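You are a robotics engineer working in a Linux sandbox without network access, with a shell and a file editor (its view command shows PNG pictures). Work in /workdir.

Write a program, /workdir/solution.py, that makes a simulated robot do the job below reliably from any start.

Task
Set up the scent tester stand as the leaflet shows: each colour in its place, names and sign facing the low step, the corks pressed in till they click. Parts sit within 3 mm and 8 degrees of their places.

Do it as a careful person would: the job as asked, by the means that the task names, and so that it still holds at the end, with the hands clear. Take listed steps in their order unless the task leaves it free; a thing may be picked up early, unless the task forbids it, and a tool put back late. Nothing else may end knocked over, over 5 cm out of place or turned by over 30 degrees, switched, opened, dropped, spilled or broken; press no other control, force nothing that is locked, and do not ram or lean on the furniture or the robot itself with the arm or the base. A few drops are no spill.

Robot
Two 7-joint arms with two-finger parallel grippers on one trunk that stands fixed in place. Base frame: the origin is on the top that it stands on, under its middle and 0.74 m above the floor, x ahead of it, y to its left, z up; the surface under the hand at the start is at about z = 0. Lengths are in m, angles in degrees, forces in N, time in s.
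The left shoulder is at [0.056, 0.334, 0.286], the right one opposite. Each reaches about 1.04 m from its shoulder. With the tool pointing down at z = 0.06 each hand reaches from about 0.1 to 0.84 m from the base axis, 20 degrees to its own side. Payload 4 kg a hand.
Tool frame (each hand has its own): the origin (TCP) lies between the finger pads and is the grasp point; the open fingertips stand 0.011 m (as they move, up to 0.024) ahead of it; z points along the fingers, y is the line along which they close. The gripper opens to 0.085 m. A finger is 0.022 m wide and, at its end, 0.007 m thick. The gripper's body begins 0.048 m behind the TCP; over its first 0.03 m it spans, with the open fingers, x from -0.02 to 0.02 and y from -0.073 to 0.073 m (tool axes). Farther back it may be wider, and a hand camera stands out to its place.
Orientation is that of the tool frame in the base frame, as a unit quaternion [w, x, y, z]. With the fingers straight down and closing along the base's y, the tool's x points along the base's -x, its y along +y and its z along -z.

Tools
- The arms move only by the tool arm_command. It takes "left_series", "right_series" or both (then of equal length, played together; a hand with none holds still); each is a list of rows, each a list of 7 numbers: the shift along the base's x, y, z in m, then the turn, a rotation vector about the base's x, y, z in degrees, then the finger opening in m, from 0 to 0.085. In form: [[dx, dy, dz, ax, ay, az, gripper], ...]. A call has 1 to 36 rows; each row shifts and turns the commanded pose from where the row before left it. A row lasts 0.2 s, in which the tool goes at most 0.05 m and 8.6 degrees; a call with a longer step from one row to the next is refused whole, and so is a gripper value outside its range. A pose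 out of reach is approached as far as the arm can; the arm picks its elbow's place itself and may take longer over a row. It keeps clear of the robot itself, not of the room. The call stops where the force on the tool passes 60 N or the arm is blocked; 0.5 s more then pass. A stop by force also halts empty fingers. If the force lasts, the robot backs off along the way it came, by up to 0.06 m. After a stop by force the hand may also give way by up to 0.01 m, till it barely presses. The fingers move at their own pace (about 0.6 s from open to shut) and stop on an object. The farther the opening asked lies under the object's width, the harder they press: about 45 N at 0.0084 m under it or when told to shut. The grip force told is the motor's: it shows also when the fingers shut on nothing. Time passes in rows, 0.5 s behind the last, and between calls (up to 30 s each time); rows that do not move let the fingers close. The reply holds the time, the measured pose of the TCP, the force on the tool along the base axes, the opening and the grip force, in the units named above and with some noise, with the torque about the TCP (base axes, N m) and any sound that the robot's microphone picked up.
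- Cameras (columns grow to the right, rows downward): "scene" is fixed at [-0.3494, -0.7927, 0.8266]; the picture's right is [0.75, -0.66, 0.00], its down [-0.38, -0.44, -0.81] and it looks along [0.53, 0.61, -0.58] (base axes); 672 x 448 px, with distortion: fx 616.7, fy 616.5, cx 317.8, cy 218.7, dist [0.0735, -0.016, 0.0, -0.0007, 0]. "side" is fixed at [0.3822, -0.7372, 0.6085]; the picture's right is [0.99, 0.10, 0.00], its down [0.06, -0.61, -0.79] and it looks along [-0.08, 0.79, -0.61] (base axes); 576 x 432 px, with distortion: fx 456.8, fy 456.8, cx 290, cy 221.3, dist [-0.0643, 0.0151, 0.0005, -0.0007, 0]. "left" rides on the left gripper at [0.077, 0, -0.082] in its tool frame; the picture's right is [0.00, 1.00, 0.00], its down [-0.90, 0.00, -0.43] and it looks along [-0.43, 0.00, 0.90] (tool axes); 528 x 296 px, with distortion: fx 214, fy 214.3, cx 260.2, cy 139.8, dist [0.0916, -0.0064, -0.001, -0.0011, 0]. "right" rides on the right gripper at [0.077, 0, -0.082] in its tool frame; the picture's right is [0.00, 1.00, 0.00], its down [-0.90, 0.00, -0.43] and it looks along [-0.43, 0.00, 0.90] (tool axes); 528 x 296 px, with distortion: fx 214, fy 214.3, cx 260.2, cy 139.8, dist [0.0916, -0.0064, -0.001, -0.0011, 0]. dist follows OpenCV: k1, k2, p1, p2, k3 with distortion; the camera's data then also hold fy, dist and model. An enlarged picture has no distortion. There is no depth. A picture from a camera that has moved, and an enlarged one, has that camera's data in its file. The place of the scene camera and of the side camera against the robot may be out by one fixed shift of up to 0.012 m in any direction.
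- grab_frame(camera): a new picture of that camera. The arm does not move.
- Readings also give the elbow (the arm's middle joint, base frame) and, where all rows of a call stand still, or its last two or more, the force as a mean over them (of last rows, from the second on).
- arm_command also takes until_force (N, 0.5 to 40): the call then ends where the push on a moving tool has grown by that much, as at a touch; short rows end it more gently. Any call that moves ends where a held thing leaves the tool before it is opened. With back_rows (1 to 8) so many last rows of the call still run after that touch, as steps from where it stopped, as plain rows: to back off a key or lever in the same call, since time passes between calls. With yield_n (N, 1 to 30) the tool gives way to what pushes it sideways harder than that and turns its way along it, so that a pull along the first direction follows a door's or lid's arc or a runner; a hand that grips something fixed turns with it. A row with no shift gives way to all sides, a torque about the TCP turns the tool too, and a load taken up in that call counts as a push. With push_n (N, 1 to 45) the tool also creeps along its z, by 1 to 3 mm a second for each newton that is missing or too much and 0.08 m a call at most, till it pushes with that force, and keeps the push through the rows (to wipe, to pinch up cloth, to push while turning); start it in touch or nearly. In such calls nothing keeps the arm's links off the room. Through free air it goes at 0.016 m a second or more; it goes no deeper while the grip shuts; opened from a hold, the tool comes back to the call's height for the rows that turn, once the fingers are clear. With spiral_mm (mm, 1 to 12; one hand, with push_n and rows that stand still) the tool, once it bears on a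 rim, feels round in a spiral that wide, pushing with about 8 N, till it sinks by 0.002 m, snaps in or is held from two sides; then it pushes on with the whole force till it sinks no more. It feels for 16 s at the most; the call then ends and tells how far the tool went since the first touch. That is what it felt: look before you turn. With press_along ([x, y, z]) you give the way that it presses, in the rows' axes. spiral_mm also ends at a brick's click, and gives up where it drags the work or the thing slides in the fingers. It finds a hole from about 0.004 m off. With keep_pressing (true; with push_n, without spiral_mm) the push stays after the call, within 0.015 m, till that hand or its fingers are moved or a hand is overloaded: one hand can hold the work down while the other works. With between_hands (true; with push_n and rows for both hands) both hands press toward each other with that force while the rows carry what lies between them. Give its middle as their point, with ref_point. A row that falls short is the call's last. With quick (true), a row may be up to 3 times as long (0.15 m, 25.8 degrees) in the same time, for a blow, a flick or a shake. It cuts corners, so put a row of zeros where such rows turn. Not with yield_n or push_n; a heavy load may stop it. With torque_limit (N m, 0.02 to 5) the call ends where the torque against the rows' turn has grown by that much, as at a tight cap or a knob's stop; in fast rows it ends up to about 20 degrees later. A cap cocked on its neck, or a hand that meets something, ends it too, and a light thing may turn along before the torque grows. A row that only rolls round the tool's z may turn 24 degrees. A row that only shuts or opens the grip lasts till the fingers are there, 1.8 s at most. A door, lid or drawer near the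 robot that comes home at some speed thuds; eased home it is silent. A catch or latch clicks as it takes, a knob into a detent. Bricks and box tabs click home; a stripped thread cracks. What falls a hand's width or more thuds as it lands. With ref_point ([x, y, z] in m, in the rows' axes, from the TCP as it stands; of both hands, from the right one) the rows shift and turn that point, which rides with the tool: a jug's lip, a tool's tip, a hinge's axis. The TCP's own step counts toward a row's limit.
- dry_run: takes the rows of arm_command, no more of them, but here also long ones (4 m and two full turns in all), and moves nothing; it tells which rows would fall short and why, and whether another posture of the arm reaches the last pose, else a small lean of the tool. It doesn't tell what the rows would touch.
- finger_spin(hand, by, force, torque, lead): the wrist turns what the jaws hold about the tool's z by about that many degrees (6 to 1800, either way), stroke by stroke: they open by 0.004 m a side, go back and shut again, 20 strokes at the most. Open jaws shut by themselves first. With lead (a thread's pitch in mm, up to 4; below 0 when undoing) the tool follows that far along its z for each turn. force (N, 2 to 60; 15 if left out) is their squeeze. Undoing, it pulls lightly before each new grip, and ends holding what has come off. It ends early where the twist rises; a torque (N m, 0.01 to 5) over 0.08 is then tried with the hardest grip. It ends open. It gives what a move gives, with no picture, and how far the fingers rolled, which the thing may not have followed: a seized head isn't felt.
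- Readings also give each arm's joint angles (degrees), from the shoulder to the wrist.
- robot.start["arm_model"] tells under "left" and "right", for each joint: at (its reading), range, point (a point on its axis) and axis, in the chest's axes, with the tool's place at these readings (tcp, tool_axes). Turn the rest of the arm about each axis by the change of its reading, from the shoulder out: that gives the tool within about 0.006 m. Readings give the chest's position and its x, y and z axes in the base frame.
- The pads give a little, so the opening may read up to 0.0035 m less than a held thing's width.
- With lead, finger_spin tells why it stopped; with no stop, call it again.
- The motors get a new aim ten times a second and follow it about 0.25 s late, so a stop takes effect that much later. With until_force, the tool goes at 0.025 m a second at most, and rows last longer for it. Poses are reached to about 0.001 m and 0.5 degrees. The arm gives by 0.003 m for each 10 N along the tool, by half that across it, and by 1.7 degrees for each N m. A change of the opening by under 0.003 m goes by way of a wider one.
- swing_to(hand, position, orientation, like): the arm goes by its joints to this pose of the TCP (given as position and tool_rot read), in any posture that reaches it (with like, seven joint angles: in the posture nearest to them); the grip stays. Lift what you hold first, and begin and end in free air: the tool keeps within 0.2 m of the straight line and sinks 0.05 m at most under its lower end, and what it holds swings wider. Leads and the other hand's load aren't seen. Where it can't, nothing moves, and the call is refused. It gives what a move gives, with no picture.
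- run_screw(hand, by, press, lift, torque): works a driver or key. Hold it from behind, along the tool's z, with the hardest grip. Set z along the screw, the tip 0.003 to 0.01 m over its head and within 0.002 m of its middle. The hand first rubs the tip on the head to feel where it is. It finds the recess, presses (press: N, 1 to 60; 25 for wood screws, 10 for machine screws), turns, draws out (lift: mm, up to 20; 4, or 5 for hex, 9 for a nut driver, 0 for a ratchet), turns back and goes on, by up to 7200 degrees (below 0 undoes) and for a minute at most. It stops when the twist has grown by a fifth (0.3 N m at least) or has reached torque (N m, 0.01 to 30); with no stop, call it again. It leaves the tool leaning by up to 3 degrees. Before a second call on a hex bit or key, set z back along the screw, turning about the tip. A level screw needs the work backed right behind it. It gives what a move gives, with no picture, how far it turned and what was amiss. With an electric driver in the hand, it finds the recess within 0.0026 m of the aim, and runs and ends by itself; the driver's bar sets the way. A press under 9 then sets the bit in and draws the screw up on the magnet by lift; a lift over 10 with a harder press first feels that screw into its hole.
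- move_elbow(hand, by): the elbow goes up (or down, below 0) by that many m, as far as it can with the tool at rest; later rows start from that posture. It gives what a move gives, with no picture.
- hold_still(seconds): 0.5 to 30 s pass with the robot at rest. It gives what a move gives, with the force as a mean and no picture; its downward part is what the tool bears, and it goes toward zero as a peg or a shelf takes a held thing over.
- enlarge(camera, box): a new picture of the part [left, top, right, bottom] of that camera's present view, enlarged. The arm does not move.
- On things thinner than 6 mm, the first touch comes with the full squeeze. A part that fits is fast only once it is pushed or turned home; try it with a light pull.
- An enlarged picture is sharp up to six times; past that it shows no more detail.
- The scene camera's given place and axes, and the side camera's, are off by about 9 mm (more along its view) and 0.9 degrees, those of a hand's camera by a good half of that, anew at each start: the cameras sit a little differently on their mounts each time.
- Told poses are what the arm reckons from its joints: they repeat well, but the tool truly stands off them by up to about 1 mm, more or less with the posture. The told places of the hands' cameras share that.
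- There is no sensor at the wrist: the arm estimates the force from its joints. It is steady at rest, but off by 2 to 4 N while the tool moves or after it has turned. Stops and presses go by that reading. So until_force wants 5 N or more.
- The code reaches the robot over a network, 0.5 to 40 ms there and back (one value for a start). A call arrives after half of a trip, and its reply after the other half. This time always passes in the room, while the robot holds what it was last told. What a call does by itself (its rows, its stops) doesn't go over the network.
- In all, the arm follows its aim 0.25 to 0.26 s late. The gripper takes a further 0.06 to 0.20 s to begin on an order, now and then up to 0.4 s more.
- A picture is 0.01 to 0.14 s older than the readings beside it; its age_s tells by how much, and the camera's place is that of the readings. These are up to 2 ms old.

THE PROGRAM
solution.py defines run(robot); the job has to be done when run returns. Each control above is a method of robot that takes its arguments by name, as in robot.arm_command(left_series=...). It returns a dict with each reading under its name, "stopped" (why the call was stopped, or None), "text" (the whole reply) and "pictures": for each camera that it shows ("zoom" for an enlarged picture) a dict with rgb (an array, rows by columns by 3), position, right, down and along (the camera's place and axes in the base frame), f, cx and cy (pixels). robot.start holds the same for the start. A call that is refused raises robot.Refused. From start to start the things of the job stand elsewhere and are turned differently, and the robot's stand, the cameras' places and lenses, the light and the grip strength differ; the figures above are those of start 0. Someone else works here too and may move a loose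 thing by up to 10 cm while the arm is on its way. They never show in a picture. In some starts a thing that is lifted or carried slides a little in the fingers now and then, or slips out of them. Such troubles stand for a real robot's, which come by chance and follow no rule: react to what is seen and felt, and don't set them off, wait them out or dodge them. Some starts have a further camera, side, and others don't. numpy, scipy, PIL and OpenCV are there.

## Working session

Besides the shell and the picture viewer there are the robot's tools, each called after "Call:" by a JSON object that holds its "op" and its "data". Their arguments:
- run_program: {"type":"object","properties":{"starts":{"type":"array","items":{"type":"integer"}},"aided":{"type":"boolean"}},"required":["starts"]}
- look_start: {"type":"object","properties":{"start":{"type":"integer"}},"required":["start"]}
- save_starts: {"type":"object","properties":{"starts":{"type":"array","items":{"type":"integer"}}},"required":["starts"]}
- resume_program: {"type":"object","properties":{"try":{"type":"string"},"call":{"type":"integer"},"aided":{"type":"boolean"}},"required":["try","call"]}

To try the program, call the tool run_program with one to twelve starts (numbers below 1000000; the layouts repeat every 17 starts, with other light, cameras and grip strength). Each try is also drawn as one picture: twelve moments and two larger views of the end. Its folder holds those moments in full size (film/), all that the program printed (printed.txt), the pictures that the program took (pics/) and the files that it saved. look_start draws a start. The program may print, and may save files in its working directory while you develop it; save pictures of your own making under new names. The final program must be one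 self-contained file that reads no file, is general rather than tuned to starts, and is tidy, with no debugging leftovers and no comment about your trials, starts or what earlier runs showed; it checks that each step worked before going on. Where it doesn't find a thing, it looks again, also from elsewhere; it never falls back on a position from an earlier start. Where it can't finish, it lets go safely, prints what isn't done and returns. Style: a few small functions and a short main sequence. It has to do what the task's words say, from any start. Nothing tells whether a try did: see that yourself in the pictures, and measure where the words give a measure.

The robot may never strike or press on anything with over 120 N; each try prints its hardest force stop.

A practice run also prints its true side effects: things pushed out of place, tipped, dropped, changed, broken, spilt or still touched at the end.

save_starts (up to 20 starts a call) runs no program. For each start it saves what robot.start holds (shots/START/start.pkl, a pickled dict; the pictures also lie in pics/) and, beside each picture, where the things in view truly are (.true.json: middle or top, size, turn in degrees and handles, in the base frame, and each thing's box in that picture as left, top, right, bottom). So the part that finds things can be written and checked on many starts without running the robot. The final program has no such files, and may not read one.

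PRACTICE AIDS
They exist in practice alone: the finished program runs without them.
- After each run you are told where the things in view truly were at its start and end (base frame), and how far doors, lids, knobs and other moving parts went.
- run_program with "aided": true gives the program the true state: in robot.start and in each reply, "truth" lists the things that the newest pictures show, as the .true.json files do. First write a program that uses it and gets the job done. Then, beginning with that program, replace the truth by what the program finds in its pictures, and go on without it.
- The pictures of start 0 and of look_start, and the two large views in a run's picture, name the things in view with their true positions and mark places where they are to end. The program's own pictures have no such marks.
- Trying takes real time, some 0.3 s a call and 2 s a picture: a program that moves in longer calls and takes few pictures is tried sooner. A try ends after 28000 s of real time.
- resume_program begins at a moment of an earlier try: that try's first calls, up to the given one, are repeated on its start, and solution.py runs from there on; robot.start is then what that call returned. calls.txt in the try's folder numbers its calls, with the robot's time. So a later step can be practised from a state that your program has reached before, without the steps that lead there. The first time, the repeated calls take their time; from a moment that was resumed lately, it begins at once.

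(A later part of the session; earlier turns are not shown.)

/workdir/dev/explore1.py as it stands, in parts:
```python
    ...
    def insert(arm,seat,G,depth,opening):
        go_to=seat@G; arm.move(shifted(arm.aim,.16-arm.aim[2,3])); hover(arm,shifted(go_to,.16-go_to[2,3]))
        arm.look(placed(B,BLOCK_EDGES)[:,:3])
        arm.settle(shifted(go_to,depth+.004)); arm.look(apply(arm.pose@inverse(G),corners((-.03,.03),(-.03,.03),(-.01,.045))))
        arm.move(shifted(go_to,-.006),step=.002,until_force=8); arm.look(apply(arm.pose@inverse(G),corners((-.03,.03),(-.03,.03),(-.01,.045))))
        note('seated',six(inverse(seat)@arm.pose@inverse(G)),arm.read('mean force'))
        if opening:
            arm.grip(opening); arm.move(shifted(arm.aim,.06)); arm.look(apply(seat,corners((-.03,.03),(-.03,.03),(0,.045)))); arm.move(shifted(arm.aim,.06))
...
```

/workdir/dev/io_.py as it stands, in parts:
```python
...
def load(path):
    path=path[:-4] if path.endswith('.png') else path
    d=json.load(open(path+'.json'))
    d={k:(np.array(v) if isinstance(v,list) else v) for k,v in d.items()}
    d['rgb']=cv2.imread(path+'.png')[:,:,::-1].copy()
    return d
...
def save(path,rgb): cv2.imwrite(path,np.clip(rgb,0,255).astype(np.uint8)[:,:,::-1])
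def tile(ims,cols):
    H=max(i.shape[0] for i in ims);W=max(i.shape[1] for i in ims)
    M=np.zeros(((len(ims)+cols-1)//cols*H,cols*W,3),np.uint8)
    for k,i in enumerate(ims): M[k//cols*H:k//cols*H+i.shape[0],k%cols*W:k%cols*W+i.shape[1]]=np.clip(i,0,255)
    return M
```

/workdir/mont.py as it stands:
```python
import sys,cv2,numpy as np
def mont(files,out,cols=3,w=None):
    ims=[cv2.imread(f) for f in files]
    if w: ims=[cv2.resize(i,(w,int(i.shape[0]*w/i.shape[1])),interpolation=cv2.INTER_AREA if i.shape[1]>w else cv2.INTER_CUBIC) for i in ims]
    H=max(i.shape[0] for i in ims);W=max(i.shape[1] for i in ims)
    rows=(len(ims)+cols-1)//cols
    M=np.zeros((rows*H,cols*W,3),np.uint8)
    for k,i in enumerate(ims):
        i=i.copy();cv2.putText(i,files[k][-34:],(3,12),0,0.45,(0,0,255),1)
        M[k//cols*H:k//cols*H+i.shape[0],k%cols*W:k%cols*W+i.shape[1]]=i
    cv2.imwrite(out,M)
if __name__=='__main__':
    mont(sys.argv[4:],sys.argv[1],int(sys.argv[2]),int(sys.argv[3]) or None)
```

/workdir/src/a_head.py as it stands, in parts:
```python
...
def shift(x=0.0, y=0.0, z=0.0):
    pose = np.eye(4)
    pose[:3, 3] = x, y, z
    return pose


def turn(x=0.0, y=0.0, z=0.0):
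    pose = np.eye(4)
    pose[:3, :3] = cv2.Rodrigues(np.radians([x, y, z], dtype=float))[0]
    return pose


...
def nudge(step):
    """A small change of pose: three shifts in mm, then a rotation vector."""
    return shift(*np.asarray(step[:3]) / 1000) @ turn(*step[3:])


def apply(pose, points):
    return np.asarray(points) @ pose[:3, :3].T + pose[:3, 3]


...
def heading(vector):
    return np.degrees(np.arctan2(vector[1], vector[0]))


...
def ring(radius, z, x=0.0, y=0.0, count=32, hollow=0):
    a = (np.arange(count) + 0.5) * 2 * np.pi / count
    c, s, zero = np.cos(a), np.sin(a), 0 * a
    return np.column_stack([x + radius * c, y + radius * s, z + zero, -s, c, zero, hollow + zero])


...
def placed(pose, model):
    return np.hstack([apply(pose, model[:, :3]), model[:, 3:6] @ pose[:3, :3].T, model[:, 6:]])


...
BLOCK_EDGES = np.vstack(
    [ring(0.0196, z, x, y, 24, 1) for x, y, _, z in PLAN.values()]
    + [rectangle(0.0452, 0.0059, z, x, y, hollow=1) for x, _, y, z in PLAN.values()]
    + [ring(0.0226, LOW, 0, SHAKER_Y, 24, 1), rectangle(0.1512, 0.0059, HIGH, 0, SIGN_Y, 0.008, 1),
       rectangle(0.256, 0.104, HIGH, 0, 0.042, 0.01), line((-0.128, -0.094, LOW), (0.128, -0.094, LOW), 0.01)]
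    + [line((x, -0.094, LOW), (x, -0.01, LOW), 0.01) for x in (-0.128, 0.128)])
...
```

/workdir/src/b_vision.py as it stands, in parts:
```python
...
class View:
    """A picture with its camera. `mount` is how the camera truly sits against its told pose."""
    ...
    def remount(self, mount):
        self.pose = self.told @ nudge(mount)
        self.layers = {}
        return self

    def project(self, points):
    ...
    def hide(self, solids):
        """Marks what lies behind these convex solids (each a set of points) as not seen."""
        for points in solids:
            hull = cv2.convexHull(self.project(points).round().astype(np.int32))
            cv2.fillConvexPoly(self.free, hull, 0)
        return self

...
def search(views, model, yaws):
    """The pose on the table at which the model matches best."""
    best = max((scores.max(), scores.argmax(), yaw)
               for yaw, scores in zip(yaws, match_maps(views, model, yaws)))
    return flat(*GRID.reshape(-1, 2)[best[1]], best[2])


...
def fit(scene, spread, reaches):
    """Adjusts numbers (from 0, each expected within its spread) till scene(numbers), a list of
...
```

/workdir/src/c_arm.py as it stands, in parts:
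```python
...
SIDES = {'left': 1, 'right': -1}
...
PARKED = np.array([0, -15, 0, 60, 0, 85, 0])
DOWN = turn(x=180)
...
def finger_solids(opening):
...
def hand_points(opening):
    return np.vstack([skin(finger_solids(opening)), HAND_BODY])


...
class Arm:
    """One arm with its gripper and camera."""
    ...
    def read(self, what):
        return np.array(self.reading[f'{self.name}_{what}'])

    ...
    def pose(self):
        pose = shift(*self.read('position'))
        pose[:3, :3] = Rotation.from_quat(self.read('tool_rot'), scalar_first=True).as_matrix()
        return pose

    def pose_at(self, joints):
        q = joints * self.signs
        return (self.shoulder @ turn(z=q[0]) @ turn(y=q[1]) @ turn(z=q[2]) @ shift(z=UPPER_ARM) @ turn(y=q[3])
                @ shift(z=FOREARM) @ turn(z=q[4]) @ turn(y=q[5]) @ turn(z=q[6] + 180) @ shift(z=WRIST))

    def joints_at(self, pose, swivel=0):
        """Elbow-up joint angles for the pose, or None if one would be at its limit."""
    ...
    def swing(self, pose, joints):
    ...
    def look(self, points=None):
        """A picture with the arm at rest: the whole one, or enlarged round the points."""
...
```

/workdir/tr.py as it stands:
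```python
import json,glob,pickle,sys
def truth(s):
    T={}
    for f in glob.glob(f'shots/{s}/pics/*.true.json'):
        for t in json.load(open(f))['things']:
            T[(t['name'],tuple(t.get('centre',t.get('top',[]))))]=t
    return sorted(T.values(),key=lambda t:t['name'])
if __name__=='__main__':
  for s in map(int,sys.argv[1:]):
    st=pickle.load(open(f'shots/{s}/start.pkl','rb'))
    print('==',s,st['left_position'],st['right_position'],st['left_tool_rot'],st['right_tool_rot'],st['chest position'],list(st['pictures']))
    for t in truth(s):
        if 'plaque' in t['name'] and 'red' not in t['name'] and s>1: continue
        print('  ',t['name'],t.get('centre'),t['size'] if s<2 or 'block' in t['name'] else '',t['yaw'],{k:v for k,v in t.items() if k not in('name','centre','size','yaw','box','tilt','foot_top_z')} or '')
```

View /tmp/m.png

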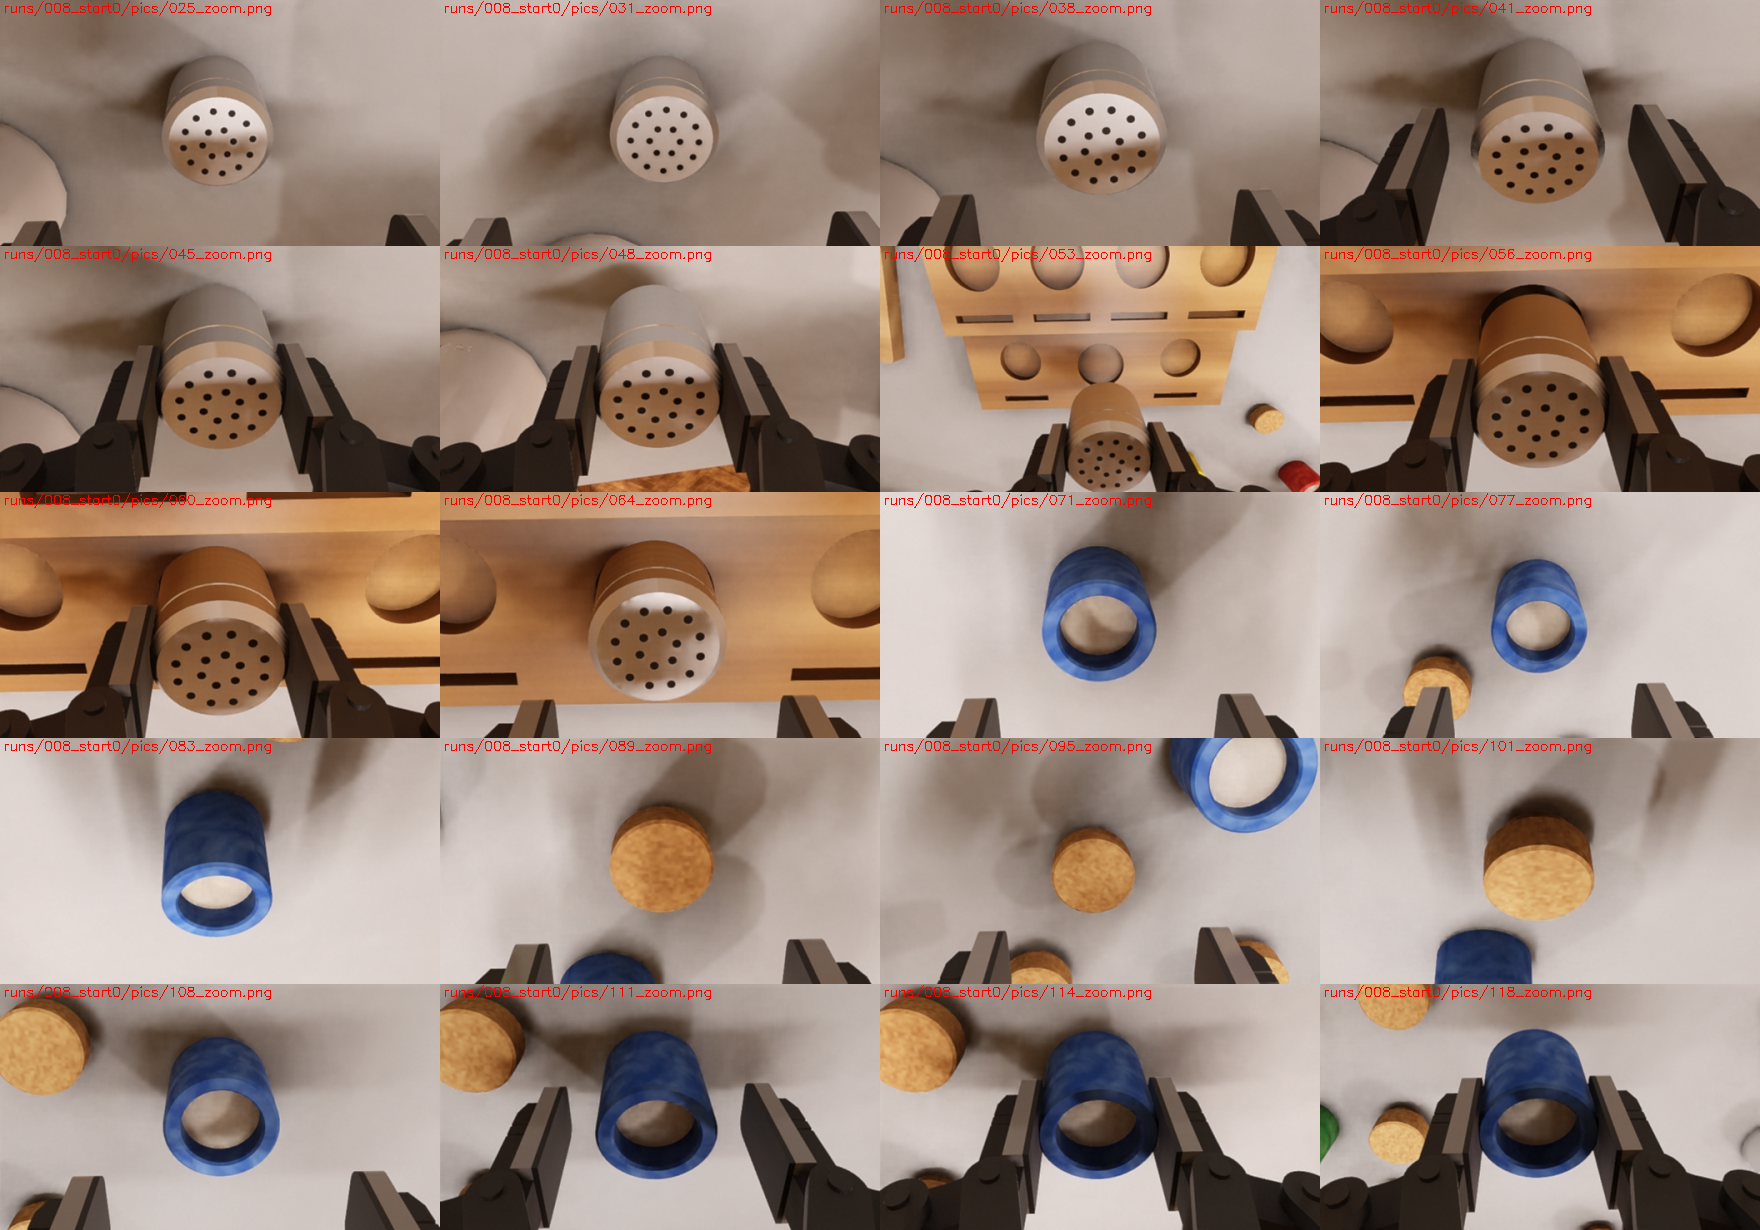

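```bash
cd /workdir && python3 mont.py /tmp/m.png 4 440 $(ls runs/008_start0/pics/*zoom.png | sed -n '25,44p'); tail -5 runs/008_start0/log.txt; python3 - <<'E'
import pickle,numpy as np
st,rec=pickle.load(open('runs/008_start0/rec.pkl','rb'))
for i in range(134,len(rec)):
    n,kw,r=rec[i]
    if n!='enlarge':
        print(i+1,n,[l for l in r['text'].split('\n') if not l.startswith(('left','right','chest','time'))], r['right_position'],r['right_contact_force'],r['right_ft_torque'])
print([t for t in rec[-1][2]['truth'] if 'cork' in t['name'] or 'blue s' in t['name']])
E
```

```text
pressed 40 [ 2.13  2.05 -3.82  0.11 -0.23  0.15]
  #155 enlarge r {'box': [147, 110, 404, 254]}  
  #156 arm_com r  t=218.2 p=[0.3891, 0.0616, 0.0969] F=[-0.2, -0.8, -1.6] w=0.0452 g=0.1  {'heard': 'pop'}
  #157 arm_com r  t=219.3 p=[0.389, 0.0616, 0.1299] F=[0.9, -1.8, -0.8] w=0.0452 g=0.0  
  #159 enlarge r {'box': [164, 92, 378, 212]}  
135 arm_command ['heard: snap', "stopped in row 9 (right hand): the force on the tool changed by as much as was asked; the commanded pose now lies on the row's line, as far along as the tool got"] [0.3873, 0.0601, 0.1001] [-1.4, 0.3, -1.4] [-0.09, -0.19, -0.01]
136 hold_still [] [0.3874, 0.0601, 0.1002] [-1.8, 0.2, -1.7] [-0.09, -0.22, 0.0]
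138 arm_command [] [0.3876, 0.0604, 0.1] [-2.8, -2.5, 10.3] [-0.04, -0.1, -0.01]
139 hold_still [] [0.3877, 0.0605, 0.1] [-2.6, -2.4, 10.1] [-0.03, -0.13, 0.0]
141 arm_command [] [0.3882, 0.0608, 0.1004] [-3.1, -2.8, 15.2] [-0.02, -0.1, -0.02]
142 hold_still [] [0.3882, 0.0609, 0.1004] [-3.2, -2.6, 15.2] [-0.02, -0.15, -0.01]
144 arm_command [] [0.3883, 0.0612, 0.1003] [-4.0, -4.4, 19.1] [0.05, -0.11, -0.04]
145 hold_still [] [0.3883, 0.0612, 0.1003] [-4.0, -4.4, 19.0] [0.07, -0.09, -0.04]
147 arm_command [] [0.3881, 0.0613, 0.0988] [-5.0, -5.5, 23.5] [0.02, -0.15, 0.05]
148 hold_still [] [0.3881, 0.0613, 0.0986] [-5.1, -5.3, 23.0] [0.02, -0.18, 0.03]
150 arm_command [] [0.3889, 0.0616, 0.0967] [-5.5, -6.6, 29.4] [-0.09, 0.07, 0.08]
151 hold_still [] [0.3889, 0.0616, 0.0967] [-5.5, -6.5, 29.3] [-0.08, 0.06, 0.08]
153 arm_command [] [0.389, 0.0617, 0.0965] [-8.0, -9.4, 39.9] [-0.19, 0.15, 0.07]
154 hold_still [] [0.389, 0.0617, 0.0965] [-8.0, -9.5, 39.9] [-0.18, 0.14, 0.09]
156 arm_command ['heard: pop'] [0.3891, 0.0616, 0.0969] [-0.2, -0.8, -1.6] [0.16, -0.02, 0.16]
157 arm_command [] [0.389, 0.0616, 0.1299] [0.9, -1.8, -0.8] [0.22, 0.13, -0.12]
158 hold_still [] [0.389, 0.0616, 0.1298] [1.0, -1.7, -0.4] [0.23, 0.15, -0.07]
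[{'name': 'blue scent tester', 'centre': [0.388, 0.062, 0.055], 'size': [0.038, 0.038, 0.038], 'yaw': 1.0, 'tilt': 0, 'foot_top_z': [0.036, 0.074]}, {'name': 'tester cork', 'centre': [0.224, -0.162, 0.01], 'size': [0.032, 0.032, 0.019], 'yaw': -127.0, 'tilt': 0, 'foot_top_z': [0.0, 0.019]}]
```

View /tmp/m.png

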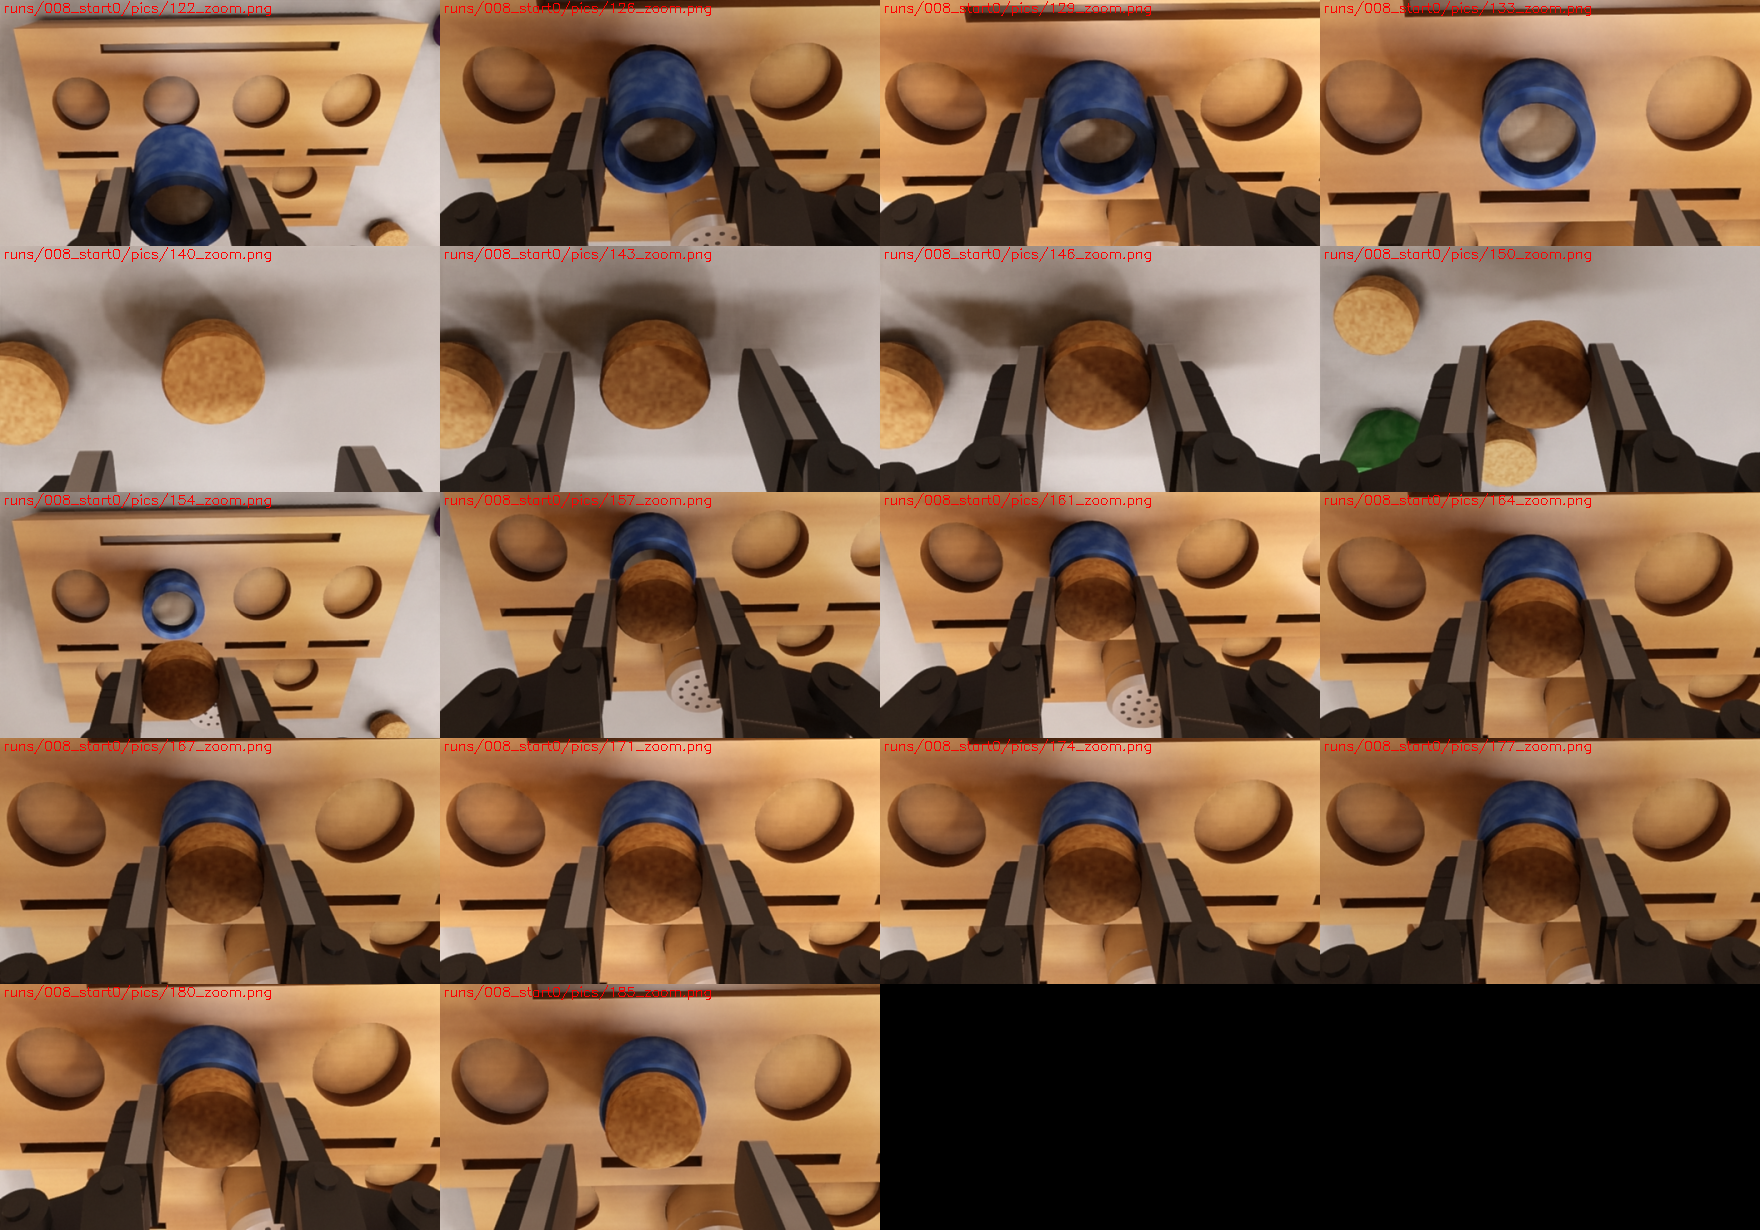

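View /workdir/runs/008_start0/film.png

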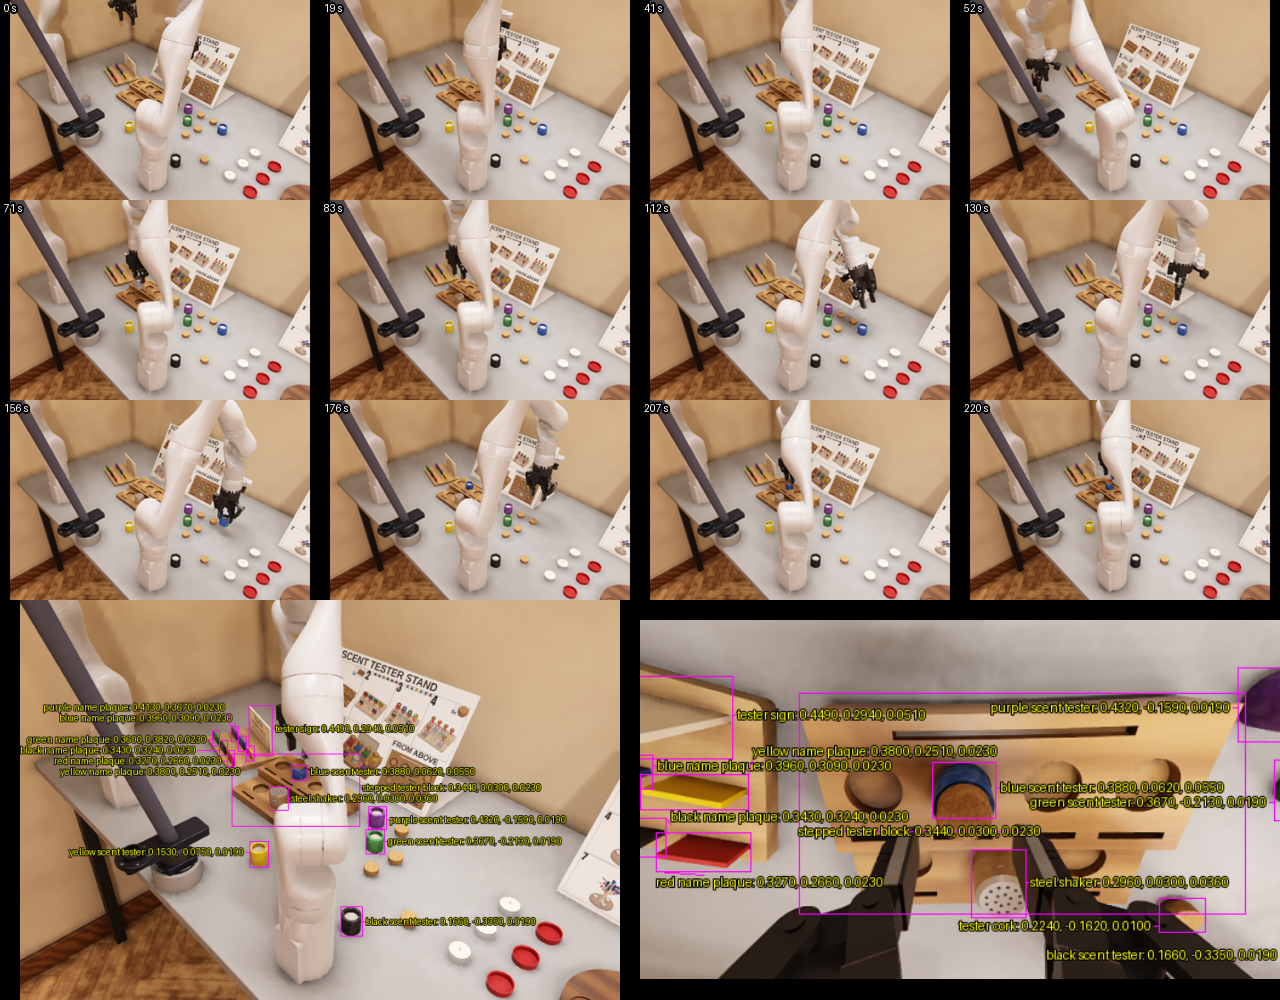

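```bash
cd /workdir && grep calib runs/008_start0/log.txt; cat > dev/h.py <<'E'
# offline harness: execs the sources, loads recorded calls
import pickle,sys,glob,os,time
sys.path.insert(0,'/workdir')
for f in sorted(glob.glob('/workdir/src/[a-z]_*.py')): exec(compile(open(f).read(),f,'exec'))
from dev.io_ import save,tile
np.set_printoptions(precision=3,suppress=True,linewidth=200)
def note(*a): print(*a)
def xyy(p): return np.array([*(p[:3,3]*1000),heading(p[:,0])]).round(2)
def six(p): return np.array([*(p[:3,3]*1000),*Rotation.from_matrix(p[:3,:3]).as_rotvec(degrees=True)]).round(2)
class Rec:
    def __init__(s,run):
        s.start,s.rec=pickle.load(open(glob.glob(f'/workdir/runs/{run}*/rec.pkl')[0],'rb'))
    def reading(s,n):
        for k in range(n-1,-1,-1):
            if isinstance(s.rec[k][2],dict) and 'left_position' in s.rec[k][2]: return s.rec[k][2]
        return s.start
    def arm(s,n,name=None):
        a=Arm(s,name or s.rec[n-1][1]['camera']); a.reading=s.reading(n); return a
    def view(s,n,mount=np.zeros(6)):
        name,kw,r=s.rec[n-1]; p=dict(list(r['pictures'].values())[0]); p['rgb']=cv2.imdecode(p['rgb'],1)
        v=View(p,mount)
        if kw['camera'] in SIDES:
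            a=s.arm(n); v.hide([apply(a.pose,q) for q in finger_solids(float(a.read('width')))])
        return v
    def pics(s): return [i+1 for i,(n,kw,r) in enumerate(s.rec) if n in('enlarge','grab_frame')]
def draw(v,edges,k=2,col=(0,255,0),im=None):
    if im is None: im=cv2.resize(v.rgb,None,fx=k,fy=k,interpolation=cv2.INTER_CUBIC).clip(0,255).astype(np.uint8)
    for p in v.project(edges[:,:3]): cv2.circle(im,tuple((((p+.5)*k-.5)*16).astype(int).tolist()),16,col,-1,cv2.LINE_AA,4)
    return im
E
cat > /tmp/t.py <<'E'
exec(open('/workdir/dev/h.py').read())
R=Rec('008'); print(R.pics())
import re
m=np.array(re.search(r'calib right \[(.*?)\]',open('/workdir/runs/008_start0/log.txt').read()).group(1).split(),float)[:6]
def fitring(ns,c,r,z,reach=(6,3,2,2),sel=None):
    V=[R.view(n,m) for n in ns]
    def sc(x):
        out=[]
        for v in V:
            e=ring(r+x[2]/1000,z+x[3]/1000,c[0]+x[0]/1000,c[1]+x[1]/1000,64)
            if sel is not None:
                d=v.pose[:2,3]-c; d/=np.linalg.norm(d); e=e[sel*((ring(1,0,count=64)[:,:2]@d))>0.3]
            out.append((v,e))
        return out
    x,sh=fit(sc,[2,2,2,2],reach); print(ns,'c',(np.array(c)*1000+x[:2]).round(2),'r',round(r*1000+x[2],2),'z',round(z*1000+x[3],2),round(sh,2)); return [(v,e) for v,e in sc(x)]
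ims=[]
for ns,c,specs in (([19,24,30,33],(.1125,.2045),[(.0195,.048,None),(.022,.0455,None),(.022,0,1),(.022,.03,1)]),([58,63,68,89,92],(.4328,-.348),[(.0135,.038,None),(.018,.038,None),(.019,.037,None),(.019,0.,1)]),([73,78,83,118,121],(.4526,-.287),[(.0145,.019,None),(.016,.018,None),(.016,.007,1)])):
    I=None
    for (r,z,sel),col in zip(specs,[(0,255,0),(255,0,0),(0,0,255),(255,255,0)]):
        s=fitring(ns,np.array(c),r,z,sel=sel)
        I=[draw(v,e,2,col,None if I is None else I[i]) for i,(v,e) in enumerate(s)]
    ims+=[i[60:560,250:800] for i in (I[0],I[2],I[-1])]
save('/tmp/m.png',tile(ims,3))
E
python3 /tmp/t.py
```

```text
calib right [-5.3393  1.0109  0.7524 -0.1978  0.3204  0.9982  1.3456  0.0442  0.0766] 0.9740740740740741 [344.04  28.65   0.   -89.92]
[6, 9, 12, 15, 19, 24, 30, 33, 36, 39, 43, 46, 49, 53, 58, 63, 68, 73, 78, 83, 89, 92, 95, 98, 102, 105, 108, 112, 118, 121, 124, 127, 131, 134, 137, 140, 143, 146, 149, 152, 155, 159]
[19, 24, 30, 33] c [111.96 203.72] r 19.02 z 48.43 0.96
[19, 24, 30, 33] c [111.97 203.73] r 22.03 z 44.52 0.84
[19, 24, 30, 33] c [111.68 203.61] r 21.99 z 0.86 0.88
[19, 24, 30, 33] c [111.85 203.69] r 22.28 z 34.67 0.9
[58, 63, 68, 89, 92] c [ 432.83 -349.  ] r 13.32 z 38.04 0.86
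[58, 63, 68, 89, 92] c [ 432.84 -348.92] r 18.96 z 38.03 0.85
[58, 63, 68, 89, 92] c [ 432.84 -348.92] r 18.97 z 38.02 0.84
[58, 63, 68, 89, 92] c [ 432.74 -349.01] r 18.7 z 1.75 0.94
[73, 78, 83, 118, 121] c [ 452.61 -286.98] r 15.88 z 19.01 0.67
[73, 78, 83, 118, 121] c [ 452.66 -286.94] r 15.94 z 18.98 0.74
[73, 78, 83, 118, 121] c [ 452.67 -286.96] r 15.71 z 7.42 0.77
```

View /tmp/m.png

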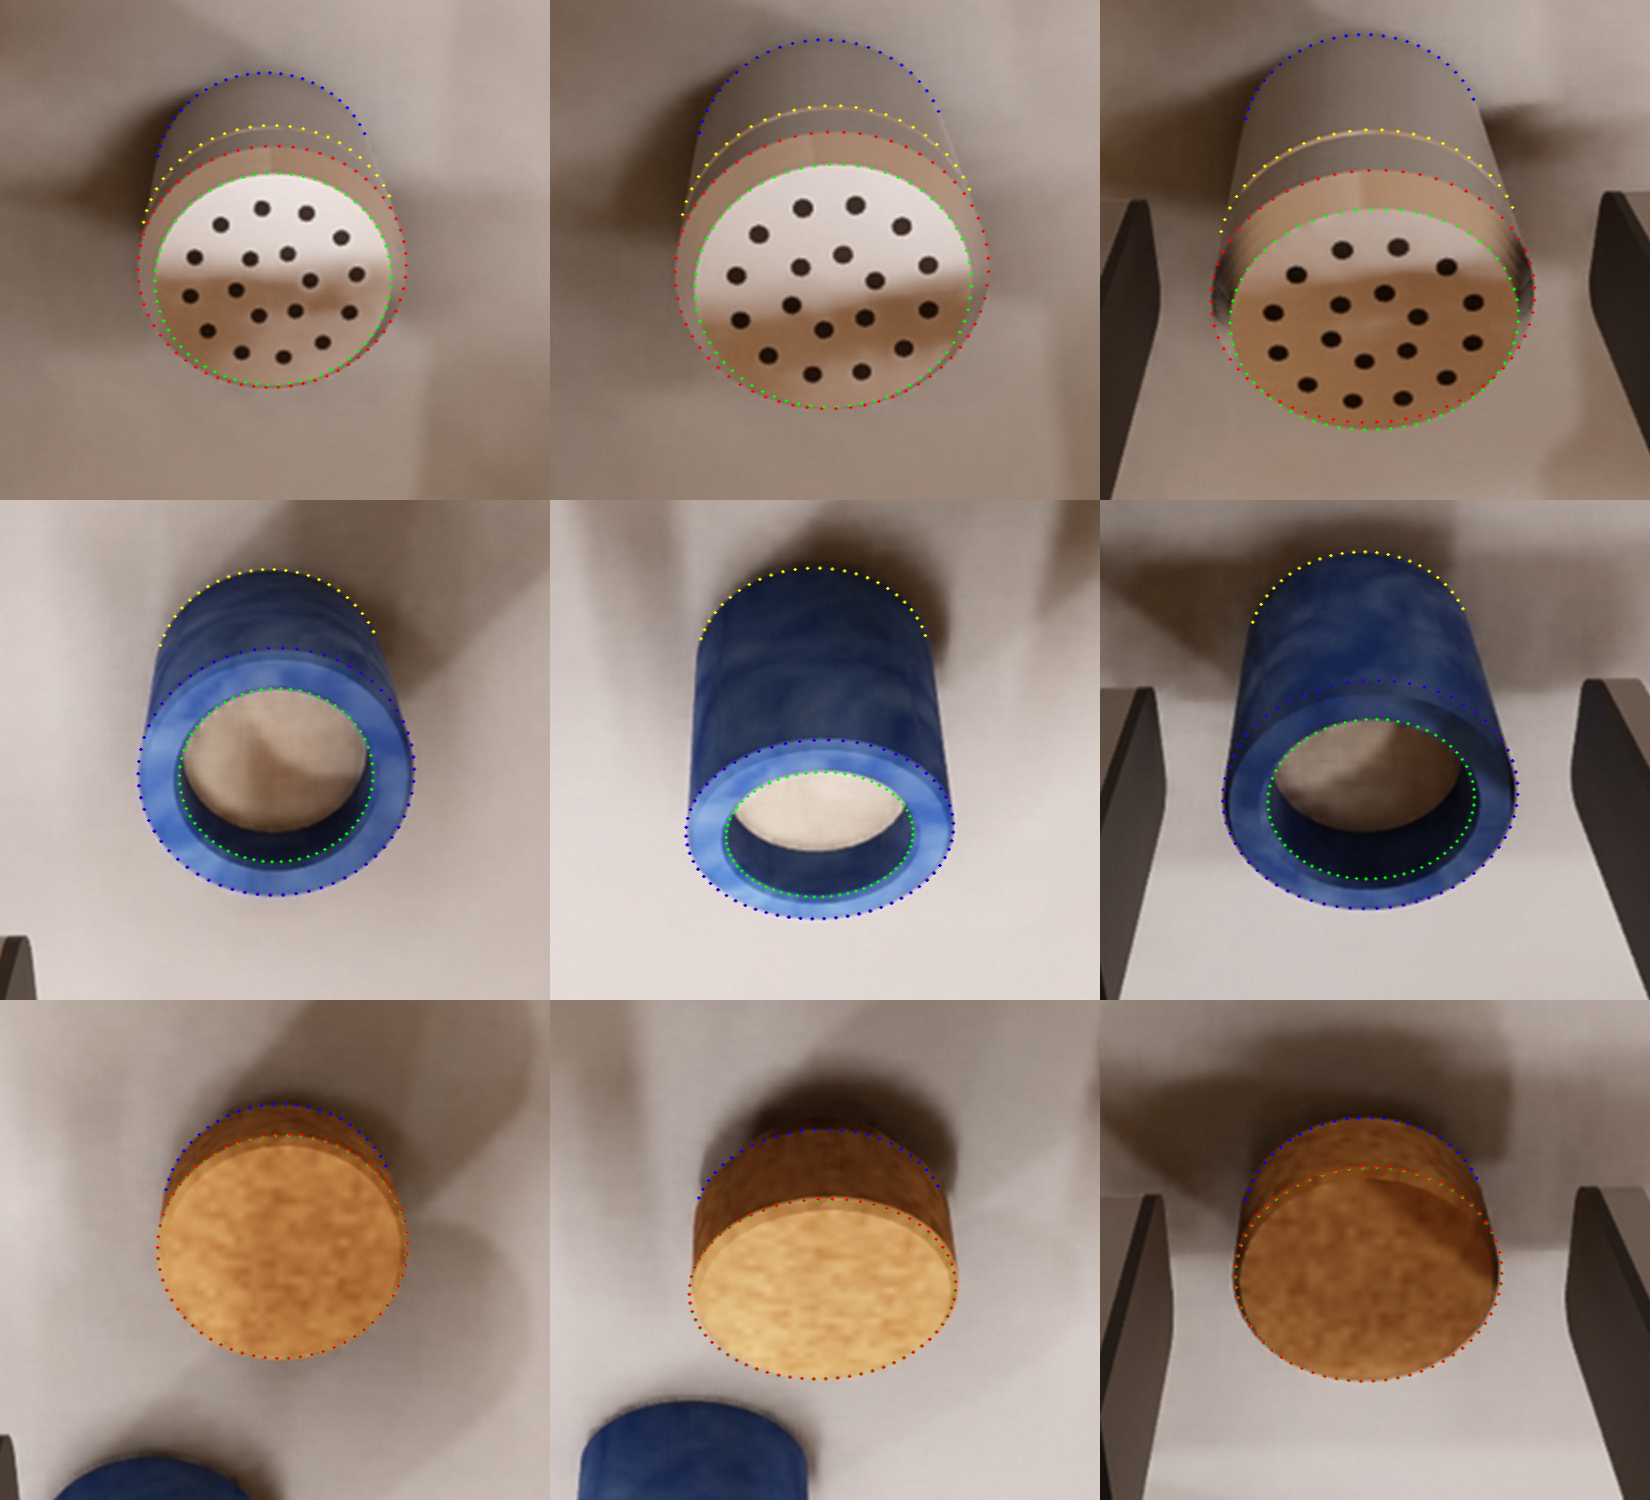

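```bash
cd /workdir && python3 - <<'E'
import pickle
from tr import truth
for s in range(17):
    st=pickle.load(open(f'shots/{s}/start.pkl','rb')); T={t['name']:t for t in truth(s)}
    b=T['stepped tester block']; p=T.get('blue name plaque',{})
    print(s,st['left_position'],st['left_joint angles'],st['right_position'],st['right_joint angles'][::2],'B',b['centre'][:2],b['yaw'],'R',p.get('centre',[0,0])[:2],p.get('yaw'))
E
cat > dev/explore2.py <<'E'
def go(arm,pose): arm.swing(pose,arm.joints_at(pose))
def upright(x,y,z,yaw): return shift(x,y,z)@turn(z=yaw)@DOWN
def ready(arm): go(arm,upright(.35,.3*arm.side,.34,0))
def park(arm): ready(arm); arm.swing(arm.pose_at(PARKED),PARKED)
def calibrate(arm,block):
    az=heading(block[:3,3]-arm.shoulder[:3,3]); V=[]
    for d,side in((-90,.05),(-90,-.05),(0,0),(90,0)):
        p=upright(block[0,3],block[1,3],.19,az+d*arm.side)@shift(.025,side)
        if arm.joints_at(p) is None: note('skip',d,side); continue
        go(arm,p)
        V.append(arm.look(placed(block,BLOCK_EDGES)[:,:3]))
    def mv(x): return block@nudge([x[6],x[7],0,0,0,x[8]])
    x,sh=fit(lambda x:[(v.remount(x[:6]),placed(mv(x),BLOCK_EDGES)) for v in V],[4,4,4,.5,.5,.5,10,10,3],[20,16,12,8,6,4,3,2,2])
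    arm.mount=x[:6]; note('calib',arm.name,x,sh,xyy(mv(x))); return mv(x)
def run(robot):
    L,R=Arm(robot,'left'),Arm(robot,'right'); B=None
    park(R)
    for arm in (L,R):
        ready(arm); V=[]
        for y in (.38,.22,.06,-.1):
            go(arm,upright(.35,y*arm.side,.32,-90*arm.side)); V.append(arm.look())
        if B is None: B=search(V,BLOCK_EDGES,range(0,360,3)); note(xyy(B))
        B=calibrate(arm,B)
        if arm is L: park(L)
E
cat src/a_head.py src/b_vision.py src/c_arm.py dev/explore2.py dev/tail.py > solution.py
```

```text
0 [0.4516, 0.3027, 0.3014] [-46.6, 38.3, -88.7, 92.0, 38.3, 87.6, 136.3] [0.4521, -0.0838, 0.2666] [13.0, -29.2, 12.9, 136.6] B [0.344, 0.03] -90.0 R [0.396, 0.309] -106.0
1 [0.481, 0.3675, 0.2581] [38.7, 27.7, 65.9, 95.4, -26.1, 74.2, -147.8] [0.4548, -0.0675, 0.2657] [16.6, -26.6, 12.2, 136.0] B [0.352, 0.035] -92.0 R [0.358, 0.333] -100.0
2 [0.4636, 0.5684, 0.317] [-8.4, 23.8, 34.9, 77.9, -13.6, 82.4, -137.2] [0.3762, 0.0079, 0.2519] [46.8, 0.1, -0.1, 133.4] B [0.271, 0.124] 5.0 R [0.321, 0.355] -83.0
3 [0.4365, 0.3235, 0.3018] [-128.2, -47.3, -73.3, 94.7, -45.4, 98.9, -126.9] [0.4502, -0.0962, 0.3195] [15.6, -22.8, 8.4, 141.6] B [0.38, 0.032] 0.0 R [0.351, 0.267] -100.0
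4 [0.4594, 0.4495, 0.323] [6.0, 15.7, 30.7, 86.9, -8.1, 79.6, -154.8] [0.375, -0.0322, 0.2786] [39.4, -5.3, 1.8, 135.0] B [0.382, 0.095] -174.0 R [0.391, 0.366] -85.0
5 [0.4221, 0.1827, 0.33] [1.2, 13.0, -26.3, 88.8, 5.9, 79.5, 152.0] [0.4457, -0.1095, 0.2645] [7.5, -32.4, 13.2, 138.2] B [0.331, 0.006] -87.0 R [0.437, 0.27] -86.0
6 [0.3974, 0.4715, 0.3463] [0.3, 7.4, 27.2, 91.9, -3.4, 81.4, -152.9] [0.3763, 0.0053, 0.3158] [46.6, 0.1, 0.0, 133.5] B [0.213, 0.026] -91.0 R [0.25, 0.294] -82.0
7 [0.4474, 0.439, 0.3303] [5.8, 13.2, 28.1, 88.3, -6.3, 80.1, -157.3] [0.3758, -0.0221, 0.2916] [41.5, -3.7, 1.3, 134.6] B [0.336, 0.133] -92.0 R [0.438, 0.402] -96.0
8 [0.4468, 0.3096, 0.3563] [-46.0, 23.7, -73.0, 84.6, 22.7, 88.0, 153.7] [0.3686, -0.0759, 0.3571] [27.1, -15.9, 3.5, 137.1] B [0.213, 0.078] 1.0 R [0.372, 0.301] -80.0
9 [0.4823, 0.4082, 0.2631] [29.1, 25.8, 59.0, 93.4, -22.9, 73.9, -146.1] [0.3762, -0.0102, 0.3222] [46.4, 1.7, -0.6, 135.4] B [0.386, 0.046] -85.0 R [0.395, 0.33] -59.0
10 [0.5191, 0.3324, 0.2942] [37.6, 29.6, 62.1, 83.7, -26.2, 82.3, -155.2] [0.374, -0.0434, 0.2877] [35.8, -8.8, 2.9, 134.9] B [0.351, 0.049] -93.0 R [0.383, 0.307] -91.0
11 [0.4079, 0.2127, 0.2795] [-33.5, 25.3, -73.8, 99.2, 25.2, 74.8, 134.3] [0.4292, -0.1653, 0.3162] [-8.8, -44.8, 13.3, 142.8] B [0.375, -0.054] -1.0 R [0.366, 0.229] -81.0
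12 [0.4262, 0.1718, 0.3038] [-6.5, 17.2, -39.6, 91.0, 11.2, 75.9, 145.5] [0.4952, -0.2234, 0.2991] [-23.6, -62.8, 28.3, 140.9] B [0.358, -0.019] -98.0 R [0.356, 0.269] -100.0
13 [0.4683, 0.2761, 0.3387] [-35.0, 25.6, -65.6, 83.1, 23.2, 85.9, 149.9] [0.4296, -0.1646, 0.2593] [-7.8, -43.7, 15.6, 140.3] B [0.35, 0.01] 97.0 R [0.384, 0.345] -89.0
14 [0.5281, 0.3698, 0.2547] [33.4, 34.7, 65.0, 86.7, -31.7, 78.8, -146.2] [0.4484, -0.1007, 0.2829] [9.9, -30.7, 12.3, 138.4] B [0.337, 0.047] -92.0 R [0.29, 0.303] -89.0
15 [0.4402, 0.4464, 0.2724] [22.1, 18.3, 52.5, 97.8, -15.2, 71.4, -146.1] [0.3752, 0.0292, 0.2958] [50.9, 3.6, -1.5, 132.7] B [0.289, 0.174] 178.0 R [0.349, 0.424] -102.0
16 [0.4257, 0.4707, 0.2507] [5.8, 15.9, 34.8, 101.2, -9.9, 65.9, -148.1] [0.3758, 0.0035, 0.2767] [45.9, -0.7, 0.3, 133.5] B [0.328, 0.135] -92.0 R [0.41, 0.437] -92.0
```

```bash
cd /workdir && cat > /tmp/t.py <<'E'
exec(open('/workdir/dev/h.py').read())
from tr import truth
for s in range(17):
    class Rb: start=pickle.load(open(f'shots/{s}/start.pkl','rb'))
    b=[t for t in truth(s) if 'block' in t['name']][0]['centre']
    out=[]
    for n in ('left','right'):
        a=Arm(Rb,n); q0=a.read('joint angles'); q1=a.joints_at(shift(.35,.3*a.side,.34)@DOWN)
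        P=np.vstack([apply(a.pose_at(q0+(q1-q0)*t),hand_points(.085)) for t in np.linspace(0,1,20)])
        P0=apply(a.pose_at(q0),hand_points(.085))
        out.append(f'{n} ymax {P[:,1].max():.3f} ({P0[:,1].max():.3f}) xmax {P[:,0].max():.3f} ({P0[:,0].max():.3f}) zmin {P[:,2].min():.3f} ({P0[:,2].min():.3f})')
    print(s,'wall',round(b[1]+.61,2),*out)
E
python3 /tmp/t.py
```

```text
0 wall 0.64 left ymax 0.380 (0.380) xmax 0.538 (0.530) zmin 0.249 (0.282) right ymax -0.004 (-0.004) xmax 0.521 (0.521) zmin 0.253 (0.253)
1 wall 0.65 left ymax 0.450 (0.446) xmax 0.534 (0.533) zmin 0.248 (0.252) right ymax 0.012 (0.012) xmax 0.524 (0.524) zmin 0.252 (0.252)
2 wall 0.73 left ymax 0.643 (0.643) xmax 0.522 (0.521) zmin 0.309 (0.309) right ymax 0.085 (0.085) xmax 0.482 (0.441) zmin 0.241 (0.241)
3 wall 0.64 left ymax 0.416 (0.413) xmax 0.501 (0.501) zmin 0.299 (0.299) right ymax -0.018 (-0.018) xmax 0.518 (0.518) zmin 0.307 (0.307)
4 wall 0.7 left ymax 0.527 (0.527) xmax 0.517 (0.517) zmin 0.314 (0.314) right ymax 0.045 (0.045) xmax 0.473 (0.440) zmin 0.267 (0.267)
5 wall 0.62 left ymax 0.377 (0.260) xmax 0.492 (0.492) zmin 0.318 (0.318) right ymax -0.031 (-0.031) xmax 0.517 (0.517) zmin 0.251 (0.251)
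6 wall 0.64 left ymax 0.550 (0.550) xmax 0.466 (0.455) zmin 0.329 (0.336) right ymax 0.082 (0.082) xmax 0.480 (0.441) zmin 0.305 (0.305)
7 wall 0.74 left ymax 0.517 (0.517) xmax 0.505 (0.505) zmin 0.321 (0.321) right ymax 0.055 (0.055) xmax 0.475 (0.441) zmin 0.280 (0.280)
8 wall 0.69 left ymax 0.390 (0.390) xmax 0.525 (0.523) zmin 0.309 (0.341) right ymax 0.003 (0.003) xmax 0.462 (0.436) zmin 0.329 (0.345)
9 wall 0.66 left ymax 0.486 (0.486) xmax 0.535 (0.535) zmin 0.255 (0.257) right ymax 0.066 (0.066) xmax 0.477 (0.440) zmin 0.312 (0.312)
10 wall 0.66 left ymax 0.433 (0.411) xmax 0.571 (0.571) zmin 0.281 (0.289) right ymax 0.034 (0.034) xmax 0.470 (0.439) zmin 0.276 (0.276)
11 wall 0.56 left ymax 0.377 (0.289) xmax 0.490 (0.486) zmin 0.253 (0.263) right ymax -0.087 (-0.087) xmax 0.502 (0.502) zmin 0.301 (0.302)
12 wall 0.59 left ymax 0.377 (0.248) xmax 0.498 (0.498) zmin 0.290 (0.290) right ymax -0.135 (-0.145) xmax 0.570 (0.570) zmin 0.276 (0.282)
13 wall 0.62 left ymax 0.377 (0.354) xmax 0.544 (0.544) zmin 0.304 (0.323) right ymax -0.086 (-0.086) xmax 0.502 (0.502) zmin 0.245 (0.245)
14 wall 0.66 left ymax 0.454 (0.447) xmax 0.580 (0.580) zmin 0.247 (0.251) right ymax -0.021 (-0.021) xmax 0.518 (0.518) zmin 0.270 (0.270)
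15 wall 0.78 left ymax 0.524 (0.524) xmax 0.495 (0.494) zmin 0.265 (0.265) right ymax 0.105 (0.105) xmax 0.485 (0.439) zmin 0.285 (0.285)
16 wall 0.74 left ymax 0.548 (0.548) xmax 0.485 (0.482) zmin 0.242 (0.242) right ymax 0.080 (0.080) xmax 0.480 (0.441) zmin 0.265 (0.265)
```

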